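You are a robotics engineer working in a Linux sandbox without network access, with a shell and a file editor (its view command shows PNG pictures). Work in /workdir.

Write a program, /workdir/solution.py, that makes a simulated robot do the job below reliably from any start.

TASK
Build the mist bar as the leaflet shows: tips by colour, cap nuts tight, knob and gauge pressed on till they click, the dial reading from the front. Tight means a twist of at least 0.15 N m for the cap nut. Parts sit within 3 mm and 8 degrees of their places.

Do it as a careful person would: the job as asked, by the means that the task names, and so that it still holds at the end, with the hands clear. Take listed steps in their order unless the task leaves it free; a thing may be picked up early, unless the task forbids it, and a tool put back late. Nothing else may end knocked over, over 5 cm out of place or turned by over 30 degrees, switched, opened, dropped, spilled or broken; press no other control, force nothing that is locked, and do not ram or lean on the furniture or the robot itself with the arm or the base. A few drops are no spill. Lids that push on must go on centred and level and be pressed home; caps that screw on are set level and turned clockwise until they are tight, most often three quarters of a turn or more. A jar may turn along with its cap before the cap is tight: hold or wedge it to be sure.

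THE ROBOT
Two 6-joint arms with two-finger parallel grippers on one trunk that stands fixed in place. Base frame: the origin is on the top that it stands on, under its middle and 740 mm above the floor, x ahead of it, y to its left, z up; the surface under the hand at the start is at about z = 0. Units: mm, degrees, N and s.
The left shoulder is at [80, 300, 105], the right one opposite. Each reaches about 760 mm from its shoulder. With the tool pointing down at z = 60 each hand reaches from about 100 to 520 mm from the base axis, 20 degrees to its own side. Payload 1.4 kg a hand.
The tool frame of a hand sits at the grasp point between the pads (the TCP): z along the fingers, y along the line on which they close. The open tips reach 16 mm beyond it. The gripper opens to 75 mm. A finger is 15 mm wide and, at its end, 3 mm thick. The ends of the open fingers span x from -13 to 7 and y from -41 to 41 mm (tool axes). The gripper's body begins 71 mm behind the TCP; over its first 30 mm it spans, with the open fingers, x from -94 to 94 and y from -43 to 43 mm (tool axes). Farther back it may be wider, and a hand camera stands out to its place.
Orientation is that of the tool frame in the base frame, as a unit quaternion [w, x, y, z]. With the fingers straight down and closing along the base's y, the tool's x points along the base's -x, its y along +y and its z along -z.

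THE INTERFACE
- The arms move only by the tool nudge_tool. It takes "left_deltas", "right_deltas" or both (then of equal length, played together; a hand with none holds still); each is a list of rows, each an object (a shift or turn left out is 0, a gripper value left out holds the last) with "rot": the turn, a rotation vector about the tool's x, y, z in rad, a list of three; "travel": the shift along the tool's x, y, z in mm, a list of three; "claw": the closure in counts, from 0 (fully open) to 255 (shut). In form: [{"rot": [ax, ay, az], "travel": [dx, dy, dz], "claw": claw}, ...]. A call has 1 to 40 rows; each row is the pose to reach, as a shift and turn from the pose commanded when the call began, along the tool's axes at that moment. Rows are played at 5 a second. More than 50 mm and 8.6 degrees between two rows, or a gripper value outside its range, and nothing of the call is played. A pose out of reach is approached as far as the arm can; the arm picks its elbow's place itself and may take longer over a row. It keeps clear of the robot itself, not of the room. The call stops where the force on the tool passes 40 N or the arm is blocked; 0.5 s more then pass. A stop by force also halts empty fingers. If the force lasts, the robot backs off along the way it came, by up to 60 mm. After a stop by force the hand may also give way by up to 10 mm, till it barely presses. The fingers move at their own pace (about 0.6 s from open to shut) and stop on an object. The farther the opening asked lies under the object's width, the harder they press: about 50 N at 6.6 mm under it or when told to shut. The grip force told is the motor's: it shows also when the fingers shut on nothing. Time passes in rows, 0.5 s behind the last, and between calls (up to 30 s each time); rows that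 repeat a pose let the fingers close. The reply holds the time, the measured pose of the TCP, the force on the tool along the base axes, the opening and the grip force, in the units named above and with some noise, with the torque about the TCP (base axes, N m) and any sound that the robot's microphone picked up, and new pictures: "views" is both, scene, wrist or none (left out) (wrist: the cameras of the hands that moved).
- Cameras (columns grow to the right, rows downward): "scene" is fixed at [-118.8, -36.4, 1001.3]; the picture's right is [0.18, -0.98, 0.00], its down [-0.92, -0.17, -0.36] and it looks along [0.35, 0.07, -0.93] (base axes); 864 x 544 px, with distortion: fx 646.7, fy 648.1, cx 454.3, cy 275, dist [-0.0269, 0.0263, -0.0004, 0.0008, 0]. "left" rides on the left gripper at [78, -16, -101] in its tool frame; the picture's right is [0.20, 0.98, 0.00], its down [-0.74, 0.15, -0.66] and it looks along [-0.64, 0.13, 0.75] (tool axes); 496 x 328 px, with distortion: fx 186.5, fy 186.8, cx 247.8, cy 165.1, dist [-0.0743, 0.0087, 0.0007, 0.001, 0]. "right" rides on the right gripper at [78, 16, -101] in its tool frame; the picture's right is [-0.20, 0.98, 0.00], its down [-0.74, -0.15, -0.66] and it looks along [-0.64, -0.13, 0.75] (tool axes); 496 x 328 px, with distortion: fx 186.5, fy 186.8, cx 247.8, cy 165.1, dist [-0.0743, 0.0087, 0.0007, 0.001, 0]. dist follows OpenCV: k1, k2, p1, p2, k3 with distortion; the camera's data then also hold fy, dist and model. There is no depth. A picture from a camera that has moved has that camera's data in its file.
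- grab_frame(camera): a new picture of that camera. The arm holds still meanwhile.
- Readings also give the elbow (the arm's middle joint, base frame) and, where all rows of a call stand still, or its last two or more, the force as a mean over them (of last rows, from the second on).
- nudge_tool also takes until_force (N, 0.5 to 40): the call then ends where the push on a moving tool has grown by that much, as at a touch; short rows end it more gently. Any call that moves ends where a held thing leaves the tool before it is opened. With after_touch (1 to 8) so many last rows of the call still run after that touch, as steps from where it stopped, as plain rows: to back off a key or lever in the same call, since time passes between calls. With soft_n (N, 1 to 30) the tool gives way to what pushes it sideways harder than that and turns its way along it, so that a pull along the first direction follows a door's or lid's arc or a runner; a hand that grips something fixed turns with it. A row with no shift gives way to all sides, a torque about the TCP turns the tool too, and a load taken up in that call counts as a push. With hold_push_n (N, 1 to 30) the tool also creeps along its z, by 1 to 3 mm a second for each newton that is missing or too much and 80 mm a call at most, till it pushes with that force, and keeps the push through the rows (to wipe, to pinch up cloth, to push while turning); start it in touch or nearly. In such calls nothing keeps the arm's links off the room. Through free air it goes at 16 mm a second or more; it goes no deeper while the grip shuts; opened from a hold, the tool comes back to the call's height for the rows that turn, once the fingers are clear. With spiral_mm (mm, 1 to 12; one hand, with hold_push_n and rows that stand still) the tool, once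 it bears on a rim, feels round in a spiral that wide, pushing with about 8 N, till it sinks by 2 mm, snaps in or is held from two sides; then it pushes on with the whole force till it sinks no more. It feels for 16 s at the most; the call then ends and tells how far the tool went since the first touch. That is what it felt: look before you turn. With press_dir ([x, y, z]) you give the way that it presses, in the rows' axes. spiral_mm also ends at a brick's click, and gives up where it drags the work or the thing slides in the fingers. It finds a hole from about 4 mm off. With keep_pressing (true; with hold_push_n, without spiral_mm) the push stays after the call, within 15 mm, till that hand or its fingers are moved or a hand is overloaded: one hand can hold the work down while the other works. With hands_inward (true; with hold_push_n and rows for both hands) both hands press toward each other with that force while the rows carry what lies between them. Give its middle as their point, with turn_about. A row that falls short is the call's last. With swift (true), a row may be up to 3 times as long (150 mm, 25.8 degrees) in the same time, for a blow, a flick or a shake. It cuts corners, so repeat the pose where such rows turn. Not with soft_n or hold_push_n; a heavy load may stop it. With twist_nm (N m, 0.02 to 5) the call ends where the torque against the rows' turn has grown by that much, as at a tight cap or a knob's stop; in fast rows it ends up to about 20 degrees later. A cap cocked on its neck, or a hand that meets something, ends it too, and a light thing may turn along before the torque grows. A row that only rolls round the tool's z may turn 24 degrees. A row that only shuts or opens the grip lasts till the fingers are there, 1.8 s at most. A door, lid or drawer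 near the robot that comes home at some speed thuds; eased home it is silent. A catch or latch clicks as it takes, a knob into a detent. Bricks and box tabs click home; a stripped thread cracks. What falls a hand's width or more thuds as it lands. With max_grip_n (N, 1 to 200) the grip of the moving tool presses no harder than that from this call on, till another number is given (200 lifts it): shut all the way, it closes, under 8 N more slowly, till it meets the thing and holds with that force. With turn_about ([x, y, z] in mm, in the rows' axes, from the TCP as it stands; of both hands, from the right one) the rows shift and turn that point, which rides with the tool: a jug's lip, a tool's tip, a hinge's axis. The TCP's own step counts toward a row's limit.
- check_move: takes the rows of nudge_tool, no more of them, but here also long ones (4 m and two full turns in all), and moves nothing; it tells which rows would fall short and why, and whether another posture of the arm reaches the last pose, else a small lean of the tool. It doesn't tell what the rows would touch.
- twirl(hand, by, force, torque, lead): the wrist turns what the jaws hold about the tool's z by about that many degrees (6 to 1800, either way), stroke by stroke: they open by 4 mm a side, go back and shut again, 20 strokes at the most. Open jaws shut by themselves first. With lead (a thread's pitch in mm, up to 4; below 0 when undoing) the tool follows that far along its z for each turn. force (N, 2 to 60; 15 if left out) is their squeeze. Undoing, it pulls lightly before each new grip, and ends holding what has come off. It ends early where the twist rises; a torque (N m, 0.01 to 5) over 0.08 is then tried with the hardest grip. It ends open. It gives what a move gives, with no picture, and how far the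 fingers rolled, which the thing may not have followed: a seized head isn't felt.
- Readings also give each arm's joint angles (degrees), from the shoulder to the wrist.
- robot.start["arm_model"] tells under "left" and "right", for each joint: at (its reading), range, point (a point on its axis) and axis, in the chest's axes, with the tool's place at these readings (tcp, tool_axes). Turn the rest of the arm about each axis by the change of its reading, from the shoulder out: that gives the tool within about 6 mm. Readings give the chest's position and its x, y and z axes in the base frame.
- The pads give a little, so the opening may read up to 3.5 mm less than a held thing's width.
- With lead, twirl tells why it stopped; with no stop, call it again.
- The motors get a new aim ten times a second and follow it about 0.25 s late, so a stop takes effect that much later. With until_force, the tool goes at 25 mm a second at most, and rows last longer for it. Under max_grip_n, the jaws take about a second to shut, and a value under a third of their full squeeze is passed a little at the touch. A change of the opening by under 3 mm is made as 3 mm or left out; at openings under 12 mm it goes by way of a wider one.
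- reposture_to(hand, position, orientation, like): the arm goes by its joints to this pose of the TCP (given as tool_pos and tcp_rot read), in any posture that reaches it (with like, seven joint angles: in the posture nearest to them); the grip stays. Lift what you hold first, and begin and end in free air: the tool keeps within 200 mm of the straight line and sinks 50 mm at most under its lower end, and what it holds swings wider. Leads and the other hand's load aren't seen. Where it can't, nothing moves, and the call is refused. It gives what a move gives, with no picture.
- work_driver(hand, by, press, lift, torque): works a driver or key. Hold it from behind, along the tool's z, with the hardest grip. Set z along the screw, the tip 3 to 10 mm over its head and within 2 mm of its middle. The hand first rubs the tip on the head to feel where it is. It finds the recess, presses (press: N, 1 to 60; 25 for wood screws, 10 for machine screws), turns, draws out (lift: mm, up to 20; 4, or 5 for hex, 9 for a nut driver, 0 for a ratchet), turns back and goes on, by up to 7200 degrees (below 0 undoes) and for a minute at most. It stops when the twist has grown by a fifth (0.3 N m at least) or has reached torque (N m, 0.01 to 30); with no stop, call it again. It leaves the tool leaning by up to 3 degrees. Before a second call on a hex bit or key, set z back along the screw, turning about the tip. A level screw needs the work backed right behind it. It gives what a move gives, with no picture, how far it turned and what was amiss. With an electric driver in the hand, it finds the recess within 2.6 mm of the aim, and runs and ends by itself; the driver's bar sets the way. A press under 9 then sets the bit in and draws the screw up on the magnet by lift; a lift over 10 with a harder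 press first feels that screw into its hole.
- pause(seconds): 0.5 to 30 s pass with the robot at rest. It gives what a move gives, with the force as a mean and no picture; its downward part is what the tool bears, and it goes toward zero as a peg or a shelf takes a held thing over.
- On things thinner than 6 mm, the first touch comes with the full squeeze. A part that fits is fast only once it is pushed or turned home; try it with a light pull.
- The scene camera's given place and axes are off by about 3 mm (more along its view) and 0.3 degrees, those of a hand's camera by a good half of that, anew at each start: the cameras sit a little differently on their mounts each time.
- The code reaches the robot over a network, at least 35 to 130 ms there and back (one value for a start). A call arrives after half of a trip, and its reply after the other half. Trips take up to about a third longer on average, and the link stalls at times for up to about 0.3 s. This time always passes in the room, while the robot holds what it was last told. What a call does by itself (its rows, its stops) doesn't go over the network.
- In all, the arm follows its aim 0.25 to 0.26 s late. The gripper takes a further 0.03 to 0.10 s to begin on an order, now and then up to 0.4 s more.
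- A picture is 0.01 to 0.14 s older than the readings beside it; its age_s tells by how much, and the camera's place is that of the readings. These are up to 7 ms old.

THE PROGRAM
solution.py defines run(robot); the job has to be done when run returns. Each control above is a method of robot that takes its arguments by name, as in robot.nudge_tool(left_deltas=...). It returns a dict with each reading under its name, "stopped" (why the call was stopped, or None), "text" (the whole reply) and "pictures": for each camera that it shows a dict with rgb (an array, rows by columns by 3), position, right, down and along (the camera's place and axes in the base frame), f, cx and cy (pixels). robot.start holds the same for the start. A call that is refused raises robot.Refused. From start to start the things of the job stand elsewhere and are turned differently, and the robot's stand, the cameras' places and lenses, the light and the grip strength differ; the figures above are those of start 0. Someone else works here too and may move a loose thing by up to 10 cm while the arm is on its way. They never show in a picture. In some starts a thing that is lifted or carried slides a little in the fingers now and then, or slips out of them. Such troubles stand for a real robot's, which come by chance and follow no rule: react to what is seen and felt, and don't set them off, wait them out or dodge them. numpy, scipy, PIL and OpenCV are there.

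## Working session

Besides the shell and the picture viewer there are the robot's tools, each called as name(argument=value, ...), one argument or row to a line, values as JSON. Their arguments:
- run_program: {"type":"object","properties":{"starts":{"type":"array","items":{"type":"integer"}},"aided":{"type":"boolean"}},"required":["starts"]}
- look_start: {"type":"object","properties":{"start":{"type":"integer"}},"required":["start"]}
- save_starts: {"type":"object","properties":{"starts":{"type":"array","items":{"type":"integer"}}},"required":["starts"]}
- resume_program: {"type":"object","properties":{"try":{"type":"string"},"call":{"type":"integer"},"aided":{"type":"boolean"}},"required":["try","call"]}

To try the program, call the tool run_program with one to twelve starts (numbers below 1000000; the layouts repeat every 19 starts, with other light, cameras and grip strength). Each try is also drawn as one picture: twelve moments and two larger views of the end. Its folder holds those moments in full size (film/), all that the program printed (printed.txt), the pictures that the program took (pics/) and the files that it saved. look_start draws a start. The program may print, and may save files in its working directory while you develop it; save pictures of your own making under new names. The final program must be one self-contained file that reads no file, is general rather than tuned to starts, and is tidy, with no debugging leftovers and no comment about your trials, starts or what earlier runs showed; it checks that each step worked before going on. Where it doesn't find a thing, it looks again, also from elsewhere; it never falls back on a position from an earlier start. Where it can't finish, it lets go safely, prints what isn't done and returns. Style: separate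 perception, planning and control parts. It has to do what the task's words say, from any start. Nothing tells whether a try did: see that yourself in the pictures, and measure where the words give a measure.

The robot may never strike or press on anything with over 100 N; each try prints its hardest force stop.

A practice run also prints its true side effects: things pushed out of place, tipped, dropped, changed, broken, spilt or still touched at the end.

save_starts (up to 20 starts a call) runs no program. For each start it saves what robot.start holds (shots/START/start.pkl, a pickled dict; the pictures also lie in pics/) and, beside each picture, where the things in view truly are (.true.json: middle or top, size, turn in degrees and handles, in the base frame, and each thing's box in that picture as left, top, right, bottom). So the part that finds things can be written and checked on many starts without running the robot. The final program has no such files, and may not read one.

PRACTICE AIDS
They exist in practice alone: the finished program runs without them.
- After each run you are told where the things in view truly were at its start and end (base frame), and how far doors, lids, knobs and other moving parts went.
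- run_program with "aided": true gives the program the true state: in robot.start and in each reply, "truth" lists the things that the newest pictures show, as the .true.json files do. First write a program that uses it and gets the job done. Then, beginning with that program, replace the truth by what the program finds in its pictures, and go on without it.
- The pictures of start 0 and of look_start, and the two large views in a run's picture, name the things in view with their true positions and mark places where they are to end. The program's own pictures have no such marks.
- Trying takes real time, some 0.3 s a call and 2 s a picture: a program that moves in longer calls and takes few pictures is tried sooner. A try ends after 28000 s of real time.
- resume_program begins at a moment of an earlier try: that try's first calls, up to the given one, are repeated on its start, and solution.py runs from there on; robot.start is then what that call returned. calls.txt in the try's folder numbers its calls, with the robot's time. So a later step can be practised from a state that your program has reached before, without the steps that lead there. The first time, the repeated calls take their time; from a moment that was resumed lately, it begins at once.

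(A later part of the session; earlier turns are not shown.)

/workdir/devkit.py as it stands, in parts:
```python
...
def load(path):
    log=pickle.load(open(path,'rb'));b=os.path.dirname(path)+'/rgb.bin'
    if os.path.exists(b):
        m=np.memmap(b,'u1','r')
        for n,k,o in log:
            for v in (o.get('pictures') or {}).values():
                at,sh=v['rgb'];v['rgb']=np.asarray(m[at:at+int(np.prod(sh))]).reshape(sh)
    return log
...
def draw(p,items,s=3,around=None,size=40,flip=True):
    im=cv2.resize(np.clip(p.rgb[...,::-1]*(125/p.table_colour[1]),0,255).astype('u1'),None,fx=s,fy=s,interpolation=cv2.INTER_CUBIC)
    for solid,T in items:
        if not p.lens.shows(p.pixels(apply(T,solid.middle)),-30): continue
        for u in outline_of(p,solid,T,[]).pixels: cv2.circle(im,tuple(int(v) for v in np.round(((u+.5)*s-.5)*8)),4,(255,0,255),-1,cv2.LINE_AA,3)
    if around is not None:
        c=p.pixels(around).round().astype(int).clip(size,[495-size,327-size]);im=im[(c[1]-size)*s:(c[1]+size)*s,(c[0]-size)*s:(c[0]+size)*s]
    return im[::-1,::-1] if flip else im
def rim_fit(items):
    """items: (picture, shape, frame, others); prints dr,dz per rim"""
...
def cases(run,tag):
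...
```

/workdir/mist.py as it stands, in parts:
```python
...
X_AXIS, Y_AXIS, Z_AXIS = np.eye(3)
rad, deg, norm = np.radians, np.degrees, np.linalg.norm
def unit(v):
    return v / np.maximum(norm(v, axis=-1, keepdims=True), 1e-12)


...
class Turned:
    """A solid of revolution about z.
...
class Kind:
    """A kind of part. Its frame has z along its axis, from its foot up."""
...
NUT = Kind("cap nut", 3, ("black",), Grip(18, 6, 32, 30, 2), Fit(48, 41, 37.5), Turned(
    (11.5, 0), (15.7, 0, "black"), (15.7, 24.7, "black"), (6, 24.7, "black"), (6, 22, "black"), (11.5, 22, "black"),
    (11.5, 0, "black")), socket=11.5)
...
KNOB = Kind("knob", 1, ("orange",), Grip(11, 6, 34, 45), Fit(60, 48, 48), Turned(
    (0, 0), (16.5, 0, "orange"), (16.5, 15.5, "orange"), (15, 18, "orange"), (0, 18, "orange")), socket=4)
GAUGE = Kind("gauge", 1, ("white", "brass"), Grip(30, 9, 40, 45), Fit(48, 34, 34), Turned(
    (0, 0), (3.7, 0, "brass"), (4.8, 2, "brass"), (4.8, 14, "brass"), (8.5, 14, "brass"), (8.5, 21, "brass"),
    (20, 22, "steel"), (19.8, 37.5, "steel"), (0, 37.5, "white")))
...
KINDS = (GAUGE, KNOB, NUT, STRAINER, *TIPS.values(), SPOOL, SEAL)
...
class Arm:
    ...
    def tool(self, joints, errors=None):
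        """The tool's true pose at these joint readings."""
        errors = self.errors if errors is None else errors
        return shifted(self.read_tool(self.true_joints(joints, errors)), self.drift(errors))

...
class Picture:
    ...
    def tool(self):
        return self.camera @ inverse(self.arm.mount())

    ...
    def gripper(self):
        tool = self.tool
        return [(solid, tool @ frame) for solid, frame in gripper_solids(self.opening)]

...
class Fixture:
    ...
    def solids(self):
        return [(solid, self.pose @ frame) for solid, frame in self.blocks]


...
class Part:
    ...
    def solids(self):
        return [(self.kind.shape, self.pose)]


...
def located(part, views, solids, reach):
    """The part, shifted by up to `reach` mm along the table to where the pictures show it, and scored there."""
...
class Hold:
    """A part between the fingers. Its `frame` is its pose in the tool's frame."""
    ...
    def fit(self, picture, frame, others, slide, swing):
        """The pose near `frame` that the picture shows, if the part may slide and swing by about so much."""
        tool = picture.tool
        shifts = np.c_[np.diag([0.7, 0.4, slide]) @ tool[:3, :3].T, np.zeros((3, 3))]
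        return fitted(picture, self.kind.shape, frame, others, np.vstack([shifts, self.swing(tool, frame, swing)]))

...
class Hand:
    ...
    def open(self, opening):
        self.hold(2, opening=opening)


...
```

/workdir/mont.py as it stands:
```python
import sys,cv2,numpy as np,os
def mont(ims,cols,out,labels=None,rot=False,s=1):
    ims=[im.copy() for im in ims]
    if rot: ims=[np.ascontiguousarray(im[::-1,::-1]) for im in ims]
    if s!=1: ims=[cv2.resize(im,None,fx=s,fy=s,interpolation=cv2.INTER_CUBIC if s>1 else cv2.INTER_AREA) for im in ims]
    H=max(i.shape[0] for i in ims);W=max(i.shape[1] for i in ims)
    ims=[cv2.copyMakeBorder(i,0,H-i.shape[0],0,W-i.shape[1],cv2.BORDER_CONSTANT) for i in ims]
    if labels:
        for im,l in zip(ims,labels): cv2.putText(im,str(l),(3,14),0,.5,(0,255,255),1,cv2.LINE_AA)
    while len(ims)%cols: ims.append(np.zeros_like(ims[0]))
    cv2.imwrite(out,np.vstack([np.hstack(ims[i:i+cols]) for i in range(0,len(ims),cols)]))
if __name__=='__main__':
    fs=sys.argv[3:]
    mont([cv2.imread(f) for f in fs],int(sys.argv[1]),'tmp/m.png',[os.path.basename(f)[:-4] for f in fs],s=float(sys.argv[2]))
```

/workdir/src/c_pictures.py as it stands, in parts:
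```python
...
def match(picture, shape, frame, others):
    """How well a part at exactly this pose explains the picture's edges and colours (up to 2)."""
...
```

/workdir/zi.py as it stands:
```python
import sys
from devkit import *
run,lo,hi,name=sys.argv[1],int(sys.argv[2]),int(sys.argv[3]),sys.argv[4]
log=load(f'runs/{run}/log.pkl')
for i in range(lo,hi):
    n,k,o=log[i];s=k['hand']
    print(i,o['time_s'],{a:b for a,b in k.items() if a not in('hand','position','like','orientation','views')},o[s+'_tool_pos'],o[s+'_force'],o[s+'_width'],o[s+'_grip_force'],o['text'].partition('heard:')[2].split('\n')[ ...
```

```bash
cd /workdir; cat > zm.py <<'E'
import sys,re,glob,numpy as np
from collections import defaultdict
A=defaultdict(list)
num=lambda s:[float(x) for x in re.findall(r'-?\d+\.?\d*',s)]
for f in sorted(sum((glob.glob(f'runs/{g}*/log.txt') for g in sys.argv[1:]),[])):
    kind=None
    for l in open(f,errors='ignore'):
        m=re.match(r'([a-z ]+) [0-4] (left|right)',l)
        if m: kind=m[1].split()[-1];n=0;continue
        m=re.search(r'slip\? \S+ \[(.*?)\] (\S+) T\((.*?)\)',l)
        if m: A[kind,'slip%d'%min(n,2)].append(num(m[1])+num(m[3]));n+=1
        m=re.search(r'closed \S+ mid \[(.*?)\] T\((.*?)\)',l)
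        if m: A[kind,'closed'].append(num(m[1])+num(m[2]))
        m=re.search(r'depth (\S+) T\((.*?)\) t\d+ z(\d+)',l)
        if m: A[kind,'depth'].append([float(m[1]),48-float(m[3]),0]+num(m[2]))
np.set_printoptions(precision=2,suppress=True,linewidth=190)
for k,a in sorted(A.items()):
    a=np.array(a);print(k,len(a),np.median(a,0),'mad',1.48*np.median(abs(a-np.median(a,0)),0))
print(np.array(A['nut','depth'])[:,[0,1,3,4]].T)
E
python zm.py 032 034; sed -n 1,400p src/c_pictures.py | grep -n "^def \|^class " ; sed -n '/^def fitted/,/^def /p' src/c_pictures.py
```

```text
('gauge', 'closed') 25 [-0.01 -0.07 17.92  1.4  -0.3   0.2 ] mad [1.24 0.24 0.93 0.89 1.48 0.15]
('gauge', 'slip0') 25 [-0.06  0.07 -0.03  1.4  -0.4   0.3 ] mad [0.43 0.15 0.53 1.04 1.48 0.89]
('gauge', 'slip1') 20 [-0.11 -0.05  0.65  0.65 -0.5   1.6 ] mad [0.25 0.13 0.75 0.67 0.96 1.04]
('gauge', 'slip2') 5 [-0.03  0.01  0.15  0.7  -0.9   2.2 ] mad [0.06 0.12 0.24 0.3  1.04 0.44]
('knob', 'closed') 16 [ 0.17  0.09 11.68  1.45  0.15  0.65] mad [0.48 0.21 0.59 0.96 0.96 0.59]
('knob', 'slip0') 16 [ 0.26 -0.01 -0.21  1.5   0.2   0.3 ] mad [0.3  0.1  0.36 0.74 0.59 0.89]
('knob', 'slip1') 16 [ 0.07 -0.04 -0.1   1.15  0.05  0.15] mad [0.24 0.08 0.38 0.52 1.11 0.52]
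('nut', 'closed') 51 [-1.84 -0.26 16.02  1.3  -0.2   0.6 ] mad [0.68 0.3  0.95 0.74 1.04 0.  ]
('nut', 'depth') 51 [ 8.   5.   0.  -1.  -0.2  2.1] mad [0.59 0.   0.   0.74 1.04 0.3 ]
('nut', 'slip0') 51 [-0.51  0.03  0.67  0.5   0.3   0.8 ] mad [0.31 0.13 0.43 0.74 0.89 0.44]
('nut', 'slip1') 51 [-0.27 -0.05  0.47 -0.6   0.5   2.7 ] mad [0.16 0.13 0.33 0.74 1.04 0.74]
('nut', 'slip2') 4 [-0.51  0.08  0.41 -0.4   0.    2.  ] mad [0.13 0.15 0.04 0.22 1.26 1.11]
('seal', 'closed') 49 [-0.55  0.   13.72  1.6   0.3  -0.8 ] mad [0.71 0.3  1.14 1.33 0.89 0.89]
('seal', 'slip0') 49 [-0.05 -0.03 -0.03  1.3  -0.1  -0.8 ] mad [0.12 0.09 0.12 1.04 0.89 1.18]
('seal', 'slip1') 48 [0.02 0.   0.02 0.4  0.5  1.3 ] mad [0.1  0.06 0.16 0.81 0.81 1.04]
('spool', 'closed') 22 [ 0.15  0.1  12.52  0.4   1.2   0.2 ] mad [1.19 0.68 1.5  1.18 1.63 0.  ]
('spool', 'slip0') 22 [-0.02 -0.04 -0.18  0.6   0.5  -0.05] mad [0.24 0.18 0.24 1.04 1.11 0.96]
('spool', 'slip1') 22 [-0.07 -0.04 -0.11 -0.2   0.6   1.55] mad [0.25 0.23 0.18 1.7  1.04 2.22]
('spool', 'slip2') 4 [ 0.08 -0.04 -0.26  1.4   0.05  0.05] mad [0.2  0.14 0.19 0.74 1.33 0.07]
('strainer', 'closed') 50 [ 0.21 -0.11 17.29  0.8   0.05  0.6 ] mad [1.34 0.49 0.68 1.26 1.41 0.  ]
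('strainer', 'slip0') 50 [ 0.01 -0.03  0.06  0.65  0.4   0.75] mad [0.1  0.18 0.22 0.81 1.04 0.44]
('strainer', 'slip1') 50 [0.02 0.04 0.03 0.   0.35 1.5 ] mad [0.18 0.11 0.18 1.26 0.96 1.78]
('tip', 'closed') 50 [ 0.06 -0.13 14.11  1.65  0.   -0.4 ] mad [0.81 0.26 1.07 0.89 1.04 0.89]
('tip', 'slip0') 50 [-0.24  0.01  0.01  1.    0.2  -0.4 ] mad [0.17 0.1  0.07 0.74 0.96 1.04]
('tip', 'slip1') 50 [-0.04  0.06  0.11  0.85 -0.15  0.65] mad [0.1  0.12 0.12 0.74 0.89 1.11]
('tip', 'slip2') 137 [ 0.   -0.03  0.03  1.    0.2   0.5 ] mad [0.09 0.12 0.09 1.04 1.04 0.89]
[[ 9.5  7.7  7.6  8.9  7.9  7.1  8.3  7.7  8.2  7.7  8.   8.5  6.8  7.8  8.8  2.9  8.2  8.8  9.   8.2  7.2  8.1  5.9  7.7  8.   8.6  8.1  8.4  7.8  8.3  3.8  8.4  7.8  7.6  7.6  7.6  7.9
   9.1  8.3  2.7  3.4  8.8  8.4  8.3  7.8  7.1  7.5  8.1  8.4  8.1  3.6]
 [ 5.   5.   5.   5.   5.   5.   5.   5.   5.   5.   5.   5.   6.   5.   5.   0.   5.   5.   5.   5.   5.   5.   5.   5.   5.   5.   5.   5.   5.   5.   0.   5.   5.   5.   5.   5.   5.
   5.   5.   0.   0.   5.   5.   5.   5.   5.   5.   5.   5.   5.   0. ]
 [-0.9 -0.6 -1.7 -0.2 -1.5 -2.3 -0.9 -1.3 -1.  -1.5 -0.8 -1.7 -1.9 -1.5 -0.9  0.4 -0.8 -0.1 -1.7 -1.6 -0.9 -1.   0.9  0.1 -1.5  0.  -0.3 -1.4 -0.4 -0.9 -1.4 -1.1 -1.6 -1.1 -1.5 -0.5 -1.
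  -1.8 -1.1  1.8 -1.9 -1.8 -2.2 -2.5 -1.2 -1.  -1.6 -1.  -0.6 -0.5 -0. ]
 [-0.6 -1.2  0.9 -0.3 -1.1 -1.4  0.3 -0.5  0.7 -0.1  0.   0.4 -0.2 -0.6  0.2  2.6 -0.6  0.5 -0.5  0.4 -0.8 -0.5  0.5  0.6 -0.4  0.6  0.5 -1.5 -0.1 -1.  -4.2  0.7  0.6  0.6 -0.7  1.1  0.
   0.1 -0.3  0.  -1.4  0.1 -1.1 -1.7 -1.  -0.5 -1.   0.1 -0.9 -1.6  0.6]]
24:def credit_for(material):
30:class Lens:
61:class Picture:
118:def smoothed(picture):
125:def nearest_hit(eye, rays, solids):
138:class Outline:
146:def outline_of(picture, solid, frame, others):
161:def edge_scores(picture, outline, reach):
173:def edge_offsets(picture, pixels, normals, reach=1.5):
189:def colour_scores(picture, shape, frame, others, reach):
217:class Sighting:
232:def sight(picture, solid, frame, others, reach, least_share=0.3):
257:def match(picture, shape, frame, others):
266:def fitted(picture, shape, frame, others, motions):
288:def pivot(frame, point, axis):
def fitted(picture, shape, frame, others, motions):
    """The pose near `frame` whose outline lies on the picture's edges.

    `motions` are the steps that the pose may take, each of about its likely size.
    """
    amounts = np.zeros(len(motions))
    for reach in (2.5, 1.5, 1.5):
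        outline = outline_of(picture, shape, moved(frame, amounts @ motions), others)
        if len(outline.pixels) < 10:
            break
        offsets, weights = edge_offsets(picture, outline.pixels, outline.normals, reach)
        _, slopes = jacobian(lambda each: (picture.pixels(apply(moved(frame, each @ motions), outline.points))
                                           * outline.normals).sum(1), amounts)
        step = 0 * amounts
        for _ in range(4):
            trust = weights / (1 + ((offsets - slopes @ step) / 0.7) ** 2)
            step = np.linalg.solve(slopes.T @ (trust[:, None] * slopes) + np.eye(len(step)),
                                   slopes.T @ (trust * offsets) - amounts)
        amounts = amounts + step
    return moved(frame, amounts @ motions)


def pivot(frame, point, axis):
```

```bash
cd /workdir; cat > zn.py <<'E'
import sys,re,glob
from devkit import *
R=[]
for d in sorted(sum((glob.glob(f'runs/{g}*') for g in sys.argv[1:]),[])):
    log=pickle.load(open(d+'/log.pkl','rb'));L=open(d+'/log.txt',errors='ignore').read().split('\n')
    for j,l in enumerate(L):
        m=re.match(r'\s+depth (\S+) T.*z(\d+)-',l)
        if not m: continue
        c=int(L[j-1].split()[-1]);s=log[c][1]['hand'];out=[]
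        for i in range(c,c+6):
            o=log[i][2];T=o.get('truth') or []
            p=np.array(o[s+'_tool_pos']);w,x,y,z=o[s+'_tcp_rot'];Rm=Rotation.from_quat([x,y,z,w]).as_matrix()
            near=lambda name:min([t for t in T if name in t['name']],key=lambda t:norm((np.array(t['centre'])-p)[:2]),default=None)
            n,t=near('nut'),near('tip')
            if i==c: Y=unit(Rm[:,1]*(1,1,0));X=np.cross(Y,Z_AXIS)
            if t and 'spray' in t['name'] and i<c+2: tip=np.array(t['centre'])
            if n:
                v=np.array(n['centre'])-tip;out.append((v@X,v@Y,n['foot_top_z'][0]))
        print(d[5:],s[0],c,m[1],m[2],' '.join('(%.1f %.1f %d)'%o for o in out))
        if len(out)==6: R.append(out)
R=np.array(R);print(np.median(R,0),R.std(0))
E
python zn.py 032 034
```

```text
032_start19 l 364 9.5 43 (-1.2 -0.7 81) (-1.2 -0.7 77) (-0.2 -1.0 65) (0.0 0.0 54) (0.0 0.0 43) (0.0 0.0 43)
032_start19 l 457 7.7 43 (-1.0 -0.0 80) (-1.0 -1.0 77) (-1.0 -1.0 63) (-1.0 -0.0 54) (-1.0 -1.0 48) (0.0 0.0 43)
032_start19 r 563 7.6 43 (-1.0 -0.0 78) (1.0 2.0 78) (1.0 -1.0 59) (1.0 0.0 53) (0.0 -1.0 48) (1.0 0.0 43)
032_start20 l 436 8.9 43 (-3.0 -1.0 80) (-2.0 -0.0 80) (-1.0 -1.0 63) (0.0 0.0 56) (-2.0 -1.0 48) (-0.0 1.0 43)
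032_start20 r 530 7.9 43 (0.2 -1.0 82) (-1.9 -0.5 77) (-2.2 0.5 62) (-1.2 0.7 53) (-1.9 -0.5 48) (0.0 0.0 43)
032_start20 r 637 7.1 43 (-1.9 -0.5 80) (-1.0 -0.2 78) (-1.2 0.7 64) (-1.2 0.7 53) (-0.2 1.0 48) (0.0 0.0 43)
032_start21 l 387 8.3 43 (-0.5 -1.9 85) (0.7 -1.2 81) (0.7 -1.2 65) (-0.2 -1.0 55) (0.7 -1.2 48) (1.0 -0.2 43)
032_start21 l 482 7.7 43 (-3.0 -1.1 80) (-2.0 -1.1 79) (0.1 -3.0 62) (0.1 -2.0 55) (0.1 -2.0 48) (0.0 0.0 43)
032_start21 r 576 8.2 43 (-1.0 -1.0 82) (0.0 1.0 81) (-3.0 2.0 61) (-2.0 2.0 59) (-2.0 1.0 59) (1.0 -0.0 43)
032_start22 r 336 7.7 43 (-1.0 -0.3 81) (-1.0 -0.3 78) (-1.0 -0.3 60) (-1.9 -0.6 50) (-1.0 -0.3 48) (0.0 0.0 43)
032_start22 r 429 8.0 43 (-1.9 -0.6 83) (-3.2 0.1 77) (-1.8 2.6 62) (-1.8 2.6 54) (-1.8 2.6 53) (-0.3 1.0 43)
032_start22 r 522 8.5 43 (-0.9 -0.5 82) (-0.9 -0.5 78) (-1.4 0.3 62) (-1.9 1.2 52) (-0.5 0.9 43) (-0.5 0.9 43)
032_start23 r 317 6.8 42 (-2.0 -1.1 77) (-2.0 0.9 78) (-2.0 0.9 58) (-3.0 -0.1 53) (-1.0 1.0 50) (0.0 -1.0 42)
032_start23 r 418 7.8 43 (-1.0 -1.0 83) (-1.0 -0.0 78) (-1.0 -0.0 61) (-2.0 0.9 52) (-2.0 0.9 48) (0.0 0.0 43)
032_start23 r 513 8.8 43 (-1.0 -0.3 83) (-1.0 -0.3 80) (-2.2 0.4 64) (-3.2 0.1 54) (-1.3 0.7 53) (0.0 0.0 43)
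032_start24 l 341 2.9 48 (-2.0 -2.0 78) (-1.0 -1.0 80) (-1.0 -0.0 62) (-2.0 -0.0 55) (-2.0 -0.0 48) (-2.0 3.0 48)
032_start24 r 399 8.2 43 (-2.1 -3.0 78) (-2.0 -2.0 77) (-1.0 0.0 60) (-1.0 0.0 51) (-2.0 -1.0 48) (-0.0 -1.0 43)
032_start24 r 543 8.8 43 (-3.2 0.3 82) (-2.2 0.5 79) (-1.9 -0.5 61) (-1.9 -0.5 54) (-1.0 -0.2 48) (0.0 0.0 43)
032_start24 r 638 9.0 43 (-2.0 0.0 84) (-2.0 0.0 78) (-2.0 0.0 64) (-3.0 1.1 52) (-2.0 1.0 48) (0.0 0.0 43)
032_start25 l 333 8.2 43 (-0.6 -1.9 81) (-0.3 -1.0 79) (0.0 0.0 64) (0.0 0.0 53) (0.0 0.0 43) (0.0 0.0 43)
032_start25 l 426 7.2 43 (-3.1 -1.8 79) (-3.1 -1.8 80) (-3.0 -0.8 62) (-3.0 -0.8 53) (-3.0 0.1 48) (-1.0 0.0 43)
032_start25 r 520 8.1 43 (0.0 -1.0 81) (0.0 0.0 79) (-1.0 1.0 62) (-1.0 1.0 53) (-1.0 1.0 48) (1.0 0.0 43)
032_start26 r 448 5.9 43 (-3.0 0.1 82) (-2.0 0.0 79) (-2.0 -1.0 62) (-1.0 -1.0 52) (-1.0 -2.0 48) (-0.0 -1.0 43)
032_start26 r 557 7.7 43 (-1.9 -0.5 81) (-1.2 0.7 79) (-1.0 -0.2 63) (-1.2 0.7 54) (-1.9 -0.5 48) (0.0 0.0 43)
032_start26 r 651 8.0 43 (-0.7 -1.2 81) (0.0 0.0 79) (-0.2 1.0 65) (-1.2 0.7 56) (-0.2 1.0 48) (1.0 0.2 43)
034_start31 l 336 8.6 43 (0.1 -3.0 79) (-2.0 -1.1 79) (-2.0 -0.1 63) (-3.0 -1.1 53) (-2.0 -1.1 48) (0.0 0.0 43)
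034_start31 l 430 8.1 43 (0.0 -1.0 83) (-0.9 -2.0 78) (-2.0 0.9 64) (-3.0 -0.1 57) (-2.0 -0.1 50) (0.0 0.0 43)
034_start31 r 525 8.4 43 (-1.1 0.9 84) (-1.0 -0.1 78) (-0.9 -1.1 61) (-0.9 -1.1 53) (0.0 0.0 43) (0.0 0.0 43)
034_start32 r 353 7.8 43 (-0.8 -1.2 79) (0.0 0.0 79) (-2.1 0.6 58) (-0.3 2.0 54) (-0.2 1.0 48) (1.0 0.2 43)
034_start32 r 446 8.3 43 (-0.5 -1.3 80) (-0.9 -0.4 79) (-1.8 1.4 62) (-2.7 1.0 53) (-1.8 1.4 48) (0.0 0.0 43)
034_start32 r 540 3.8 48 (-3.1 -0.4 84) (-2.2 0.1 76) (-1.3 0.5 62) (-1.3 0.5 54) (-1.3 0.5 48) (3.6 -0.5 48)
034_start33 l 347 8.4 43 (-1.2 -0.8 82) (-1.2 -0.8 77) (-1.2 -0.8 63) (-0.2 -1.0 54) (0.0 0.0 43) (0.0 0.0 43)
034_start33 l 440 7.8 43 (-0.9 -1.1 84) (-1.9 -1.1 79) (-1.9 -1.1 63) (-2.0 -0.1 56) (-2.9 -1.2 48) (0.0 0.0 43)
034_start33 l 534 7.6 43 (-1.9 -2.1 79) (0.9 1.0 82) (-0.9 -1.0 60) (-0.9 -1.0 53) (-0.9 -1.0 48) (0.0 0.0 43)
034_start34 l 360 7.6 43 (-1.2 -0.7 81) (0.0 0.0 77) (-1.2 -0.7 60) (-0.7 1.2 55) (-1.9 0.5 48) (0.2 1.0 43)
034_start34 r 454 7.6 43 (-1.0 0.0 80) (0.0 0.0 78) (1.0 1.0 61) (0.0 0.0 54) (1.0 -0.0 43) (1.0 -0.0 43)
034_start34 r 547 7.9 43 (0.0 0.0 82) (-1.0 -0.2 76) (-1.2 0.8 62) (-1.2 0.8 52) (-0.2 1.0 48) (1.0 0.2 43)
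034_start35 l 369 9.1 43 (-2.2 -1.8 82) (-2.1 -0.8 81) (-2.1 -0.8 63) (-2.1 -0.8 55) (-1.0 0.1 48) (0.0 0.0 43)
034_start35 r 463 8.3 43 (-2.0 0.1 83) (-2.0 -0.9 78) (-2.0 0.1 64) (-2.0 0.1 53) (-1.0 1.0 48) (0.0 0.0 43)
034_start35 r 557 2.7 48 (-0.0 -1.0 83) (0.0 0.0 80) (-2.0 1.1 61) (-2.0 0.1 52) (-1.0 1.0 48) (2.1 2.9 48)
034_start35 r 619 3.4 48 (-1.8 -0.9 82) (-0.5 0.9 79) (-1.4 0.4 64) (-0.5 0.9 55) (-0.5 0.9 48) (2.3 -2.2 48)
034_start35 l 683 8.8 43 (-2.5 -3.5 80) (-1.6 -2.3 80) (-1.8 -1.3 61) (-0.8 -1.2 56) (-1.0 -0.2 48) (0.0 0.0 43)
034_start36 r 338 8.4 43 (-1.9 -1.1 80) (-0.1 1.0 80) (-1.1 0.9 60) (-1.1 0.9 55) (-1.1 0.9 48) (1.0 0.1 43)
034_start36 r 431 8.3 43 (-2.0 -0.1 82) (-1.0 -0.1 79) (-1.0 -0.1 63) (-1.1 0.9 56) (-1.1 0.9 48) (0.0 0.0 43)
034_start36 r 525 7.8 43 (-1.6 -1.6 82) (-1.3 0.6 80) (-2.5 1.3 63) (-2.2 0.3 53) (-1.3 0.6 47) (0.0 0.0 43)
034_start37 r 321 7.1 43 (-1.0 -0.3 82) (-1.2 0.7 79) (-1.2 0.7 63) (-1.5 1.6 53) (-2.2 0.4 48) (0.0 0.0 43)
034_start37 r 414 7.5 43 (-1.0 -0.3 83) (-1.0 -0.3 78) (-0.3 1.0 63) (-1.2 0.7 53) (-1.2 0.7 48) (0.0 0.0 43)
034_start37 r 507 8.1 43 (0.0 0.0 83) (0.0 0.0 78) (0.9 0.5 62) (0.9 0.5 53) (0.9 0.5 46) (0.9 0.5 43)
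034_start38 l 360 8.4 43 (-0.4 -2.2 82) (-2.6 -1.8 77) (-1.9 -0.6 63) (-1.9 -0.6 54) (-1.6 -1.5 48) (-1.0 -0.3 43)
034_start38 l 453 8.1 43 (-1.0 -1.0 84) (-1.0 -1.0 80) (-1.0 -1.0 65) (-1.0 -1.0 57) (-1.0 -1.0 48) (1.0 0.0 43)
034_start38 r 548 3.6 48 (-3.0 1.0 84) (-2.0 -0.0 79) (-1.0 -0.0 61) (-2.0 -0.0 52) (-2.0 -1.0 48) (-0.0 2.0 48)
[[-1.09 -0.97 82.  ]
 [-1.   -0.09 79.  ]
 [-1.21  0.   62.  ]
 [-1.22  0.02 54.  ]
 [-1.03  0.09 48.  ]
 [ 0.    0.   43.  ]] [[0.95 0.91 1.84]
 [0.96 0.87 1.31]
 [0.93 0.99 1.68]
 [0.99 0.93 1.64]
 [0.91 0.96 2.55]
 [0.83 0.8  1.5 ]]
```

```bash
cd /workdir; cat > zo.py <<'E'
import sys,glob
from devkit import *
runs=[os.path.basename(d) for d in sorted(glob.glob('runs/034*'))]
I={k:[] for k in KINDS};ims=[]
for run in runs:
    for p,part,sc,t,n in cases(run,'closed'):
        sol=sc.solids();part=located(part,[p],sol,4)
        I[part.kind].append((p,part.kind.shape,part.pose,sol+p.gripper()))
        if part.kind is NUT and len(ims)<8: ims.append(draw(p,[(NUT.shape,part.pose)],6,part.middle,40))
for k in (NUT,KNOB,GAUGE):
    print(k.name);rim_fit(I[k])
mont(ims,4,'tmp/m.png',s=.8)
E
OMP_NUM_THREADS=1 python zo.py
```

```text
cap nut
    ('rim', 6.0, 22.0) n 386 w0.51 dr,dz [ 0.34 -0.36]
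    ('rim', 6.0, 24.7) n 843 w0.79 dr,dz [-0.1   0.56]
    ('rim', 15.7, 0.0) n 983 w0.80 dr,dz [-0.41 -0.46]
    ('rim', 15.7, 24.7) n 1754 w0.66 dr,dz [ 0.43 -1.13]
    ('side', 16.0, 0) n 265 w0.61 dr,dz [0.33 0.  ]
knob
    ('rim', 15.0, 18.0) n 667 w0.66 dr,dz [0.01 0.35]
    ('rim', 16.5, 0.0) n 283 w0.87 dr,dz [0.6  1.17]
    ('rim', 16.5, 15.5) n 364 w0.81 dr,dz [ 0.56 -0.02]
    ('side', 16.0, 0) n 77 w0.93 dr,dz [1.03 0.  ]
gauge
    ('rim', 19.8, 37.5) n 722 w0.91 dr,dz [ 0.09 -0.24]
    ('rim', 20.0, 22.0) n 336 w1.00 dr,dz [-0.1   0.25]
    ('side', 20.0, 0) n 57 w0.94 dr,dz [-0.02  0.  ]
```

View /workdir/tmp/m.png

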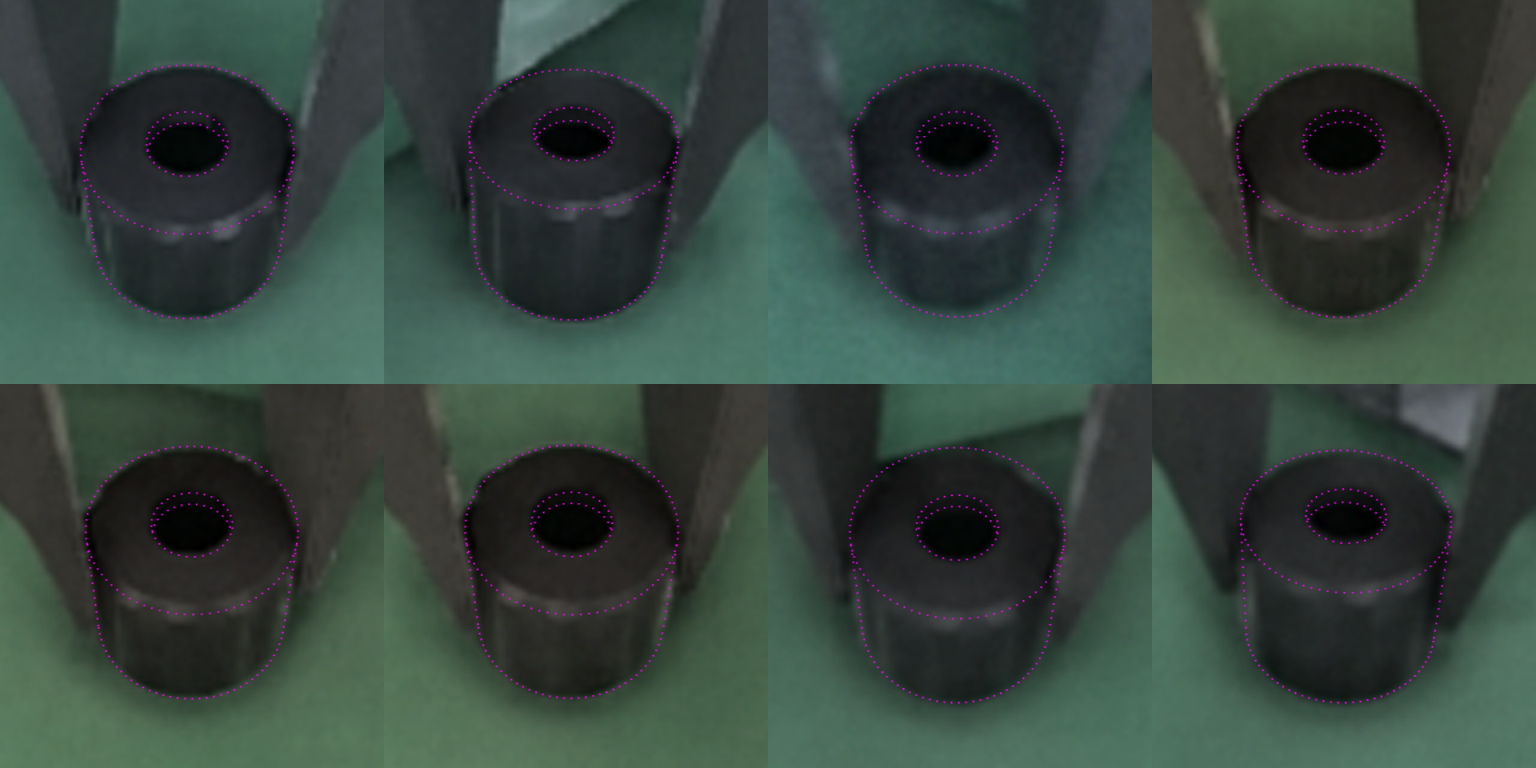

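```bash
cd /workdir; cat > zo.py <<'E'
import sys,glob
from devkit import *
runs=[os.path.basename(d) for d in sorted(glob.glob('runs/034*'))]
C=[c for run in runs for c in cases(run,'closed') if c[1].kind is NUT]
def prof(r,h,rt,H,ri=6,hi=22): return Turned((11.5, 0), (r, 0, "black"), (r, h, "black"),(rt,H,"black"), (ri, H, "black"), (ri, hi, "black"), (11.5, hi, "black"),(11.5, 0, "black"))
for name,sh in [('old',NUT.shape),('a',prof(15.9,23.5,14.8,25)),('b',prof(15.8,23.5,14.6,25)),('c',prof(15.8,23.2,14.4,24.8)),('d',prof(15.7,23.5,14.5,25,6.2)),('e',prof(15.9,23.,14.,25,6.2))]:
    kind=Kind('cap nut',3,('black',),NUT.grip,NUT.fit,sh,socket=11.5);D=[];I=[];S=[]
    for p,part,sc,t,n in C:
        sol=sc.solids();part=located(Part(kind,part.pose),[p],sol,4);I.append((p,sh,part.pose,sol+p.gripper()));S.append(part.score)
        h=Hold(p,part);f=f0=p.tool@h.frame
        for _ in range(3): f=h.fit(p,f,sol+p.gripper(),.7,1e-4)
        D.append((f-f0)[:3,3]@p.tool[:3,:3])
    print(name,np.mean(D,0),np.std(D,0),'score %.2f'%np.mean(S));rim_fit(I)
E
OMP_NUM_THREADS=1 python zo.py
```

```text
old [-0.69  0.02  1.  ] [0.56 0.15 0.81] score 1.42
    ('rim', 6.0, 22.0) n 386 w0.51 dr,dz [ 0.34 -0.36]
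    ('rim', 6.0, 24.7) n 843 w0.79 dr,dz [-0.1   0.56]
    ('rim', 15.7, 0.0) n 983 w0.80 dr,dz [-0.41 -0.46]
    ('rim', 15.7, 24.7) n 1754 w0.66 dr,dz [ 0.43 -1.13]
    ('side', 16.0, 0) n 265 w0.61 dr,dz [0.33 0.  ]
a [-0.34  0.02  0.49] [0.53 0.17 0.74] score 1.43
    ('rim', 6.0, 22.0) n 380 w0.51 dr,dz [ 0.45 -0.86]
    ('rim', 6.0, 25.0) n 843 w0.76 dr,dz [-0.02  0.01]
    ('rim', 14.8, 25.0) n 1985 w0.66 dr,dz [-0.18  0.07]
    ('rim', 15.9, 0.0) n 990 w0.79 dr,dz [-0.41 -0.55]
    ('rim', 15.9, 23.5) n 1142 w0.53 dr,dz [ 0.34 -0.58]
    ('side', 16.0, 0) n 205 w0.61 dr,dz [0.37 0.  ]
b [ 0.04  0.03 -0.05] [0.56 0.15 0.78] score 1.44
    ('rim', 6.0, 22.0) n 380 w0.52 dr,dz [ 0.44 -0.84]
    ('rim', 6.0, 25.0) n 843 w0.76 dr,dz [-0.03  0.  ]
    ('rim', 14.6, 25.0) n 2018 w0.65 dr,dz [-0.    0.08]
    ('rim', 15.8, 0.0) n 984 w0.79 dr,dz [-0.35 -0.6 ]
    ('rim', 15.8, 23.5) n 1232 w0.56 dr,dz [ 0.41 -0.6 ]
    ('side', 16.0, 0) n 228 w0.60 dr,dz [0.4 0. ]
c [ 0.53  0.05 -0.72] [0.6  0.18 0.82] score 1.45
    ('rim', 6.0, 22.0) n 385 w0.53 dr,dz [ 0.45 -1.  ]
    ('rim', 6.0, 24.8) n 843 w0.76 dr,dz [-0.02  0.04]
    ('rim', 14.4, 24.8) n 2029 w0.63 dr,dz [0.19 0.11]
    ('rim', 15.8, 0.0) n 982 w0.79 dr,dz [-0.36 -0.86]
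    ('rim', 15.8, 23.2) n 1353 w0.59 dr,dz [ 0.43 -0.47]
    ('side', 15.0, 0) n 44 w0.93 dr,dz [0.15 0.  ]
    ('side', 16.0, 0) n 225 w0.59 dr,dz [0.36 0.  ]
d [ 0.24  0.02 -0.33] [0.57 0.19 0.79] score 1.43
    ('rim', 6.2, 22.0) n 391 w0.54 dr,dz [ 0.25 -0.82]
    ('rim', 6.2, 25.0) n 874 w0.76 dr,dz [-0.22  0.01]
    ('rim', 14.5, 25.0) n 2040 w0.64 dr,dz [0.09 0.08]
    ('rim', 15.7, 0.0) n 978 w0.79 dr,dz [-0.25 -0.6 ]
    ('rim', 15.7, 23.5) n 1255 w0.55 dr,dz [ 0.48 -0.62]
    ('side', 16.0, 0) n 260 w0.60 dr,dz [0.33 0.  ]
e [ 0.59  0.05 -0.79] [0.66 0.18 0.89] score 1.45
    ('rim', 6.2, 22.0) n 391 w0.55 dr,dz [ 0.3  -1.06]
    ('rim', 6.2, 25.0) n 872 w0.75 dr,dz [-0.2  -0.17]
    ('rim', 14.0, 25.0) n 1990 w0.59 dr,dz [ 0.56 -0.12]
    ('rim', 15.9, 0.0) n 987 w0.79 dr,dz [-0.39 -0.76]
    ('rim', 15.9, 23.0) n 1523 w0.62 dr,dz [ 0.36 -0.24]
    ('side', 16.0, 0) n 214 w0.59 dr,dz [0.4 0. ]
```

```bash
cd /workdir; python zi.py 033_start30 145 161 seal | cut -c1-220; grep -a -n -B14 -m1 "did not close on the seal" runs/033_start30/log.txt | cut -c1-150; python y4.py 033_start30:149-160 >/dev/null; cat y4.py
```

```text
145 399.8 {} [228.5, -362.2, 139.3] [3.4, -0.5, 1.6] 0.0 42.3  []
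146 401.5 {} [311.5, 283.9, 104.8] [-2.0, 0.2, -0.3] 31.4 0.0  [([312.0, 286.0, 2.0], 0)]
147 402.3 {} [311.2, 284.1, 105.0] [0.4, 0.7, 0.7] 31.4 0.2  [([312.0, 286.0, 2.0], 0)]
148 403.1 {} [311.2, 284.1, 104.9] [-0.5, 1.0, -0.1] 31.4 0.0  [([312.0, 286.0, 2.0], 0)]
149 405.2 {} [312.1, 286.6, 40.2] [-0.5, 0.0, -0.7] 31.4 0.1  [([312.0, 286.0, 2.0], 0)]
150 406.9 {} [311.4, 287.0, 19.5] [-0.1, 1.2, 0.7] 31.4 0.1  [([312.0, 286.0, 2.0], 0)]
151 408.4 {} [308.1, 287.2, 15.2] [0.5, 1.0, 5.2] 31.4 0.0  [([312.0, 286.0, 2.0], 0)]
152 409.6 {} [309.2, 288.2, 16.1] [2.1, -0.3, 0.8] 31.4 0.1  [([312.0, 286.0, 2.0], 0)]
153 410.7 {} [310.9, 287.4, 17.0] [1.3, 0.4, 0.1] 31.4 0.1  [([312.0, 286.0, 2.0], 0)]
154 411.6 {} [311.1, 287.4, 16.8] [-2.8, 0.8, 0.0] 31.4 0.0  [([312.0, 286.0, 2.0], 0)]
155 412.4 {} [311.3, 287.1, 16.8] [-2.6, -0.4, 0.5] 31.4 0.1  [([312.0, 286.0, 2.0], 0)]
156 413.3 {} [311.2, 287.3, 16.7] [-1.3, 0.6, 1.7] 31.4 0.1  [([312.0, 286.0, 2.0], 0)]
157 414.2 {} [311.2, 286.9, 16.8] [-0.2, -0.6, 3.1] 31.4 0.1  [([312.0, 286.0, 2.0], 0)]
158 415.6 {'max_grip_n': 14} [310.8, 287.1, 17.0] [3.6, -1.3, 0.9] 14.6 3.5  [([312.0, 286.0, 2.0], 0)]
159 416.6 {} [310.5, 287.0, 17.0] [-1.0, -0.1, 0.3] 10.8 11.1  [([314.0, 286.0, 4.0], 14)]
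160 417.5 {} [310.3, 286.7, 17.2] [0.6, -0.2, -0.4] 10.8 11.2  [([314.0, 286.0, 4.0], 14)]
39-FORCED DROP seal [339.03 285.51 106.86]
40-TROUBLE dropped 118
41-LOOK AGAIN 121
42-seal 2 left 0/0 -30/0 cost 5.8 [310.9  286.89   1.85] -> [375.91 240.34  53.  ] call 145
43-   track 1.54 (-0.5 -0.4 -0.0) T(1.6 -0.5 0.2) t0 z0-4
44-   track 1.43 (-0.1 1.2 0.0) T(1.7 -1.7 0.2) t0 z0-4
45-  floor 1.0 err -1.7 [0.5, 1.0, 5.2]
46-   track 1.43 (1.1 -0.1 0.0) T(0.6 -1.6 1.8) t0 z0-4
47-   track 1.40 (-0.2 -0.4 -0.0) T(0.8 -1.1 1.8) t0 z0-4
48-   track 1.40 (-0.0 -0.1 -0.0) T(0.8 -1.1 1.8) t0 z0-4
49-   track 1.37 (0.2 -0.1 0.0) T(0.7 -1.0 1.8) t0 z0-4
50-   track 1.38 (-0.1 0.2 -0.0) T(0.8 -1.2 1.8) t0 z0-4
51-   track 1.39 (0.1 -0.4 0.0) T(0.7 -0.8 1.8) t0 z0-4
52-  take tries 5 miss [ 2.02 -0.28 -0.73]
53:TROUBLE the fingers did not close on the seal 160
import sys
from devkit import *
ims=[]
for a in sys.argv[1:]:
    run,rng=a.split(':');lo,hi=map(int,rng.split('-'));seen=set()
    for p,part,sc,t,n in cases(run,'track closed slip held'):
        if lo<=p.call<=hi and p.call not in seen:
            seen.add(p.call)
            im=np.ascontiguousarray(draw(p,part.solids() if len(seen)%2==0 or 1 else [],4,part.middle,34));cv2.putText(im,'%s %d %s'%(run[-2:],p.call,n['tag']),(3,18),0,.6,(0,255,255),1,cv2.LINE_AA);ims.append(im)
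mont(ims,6,'tmp/m.png',s=1)
```

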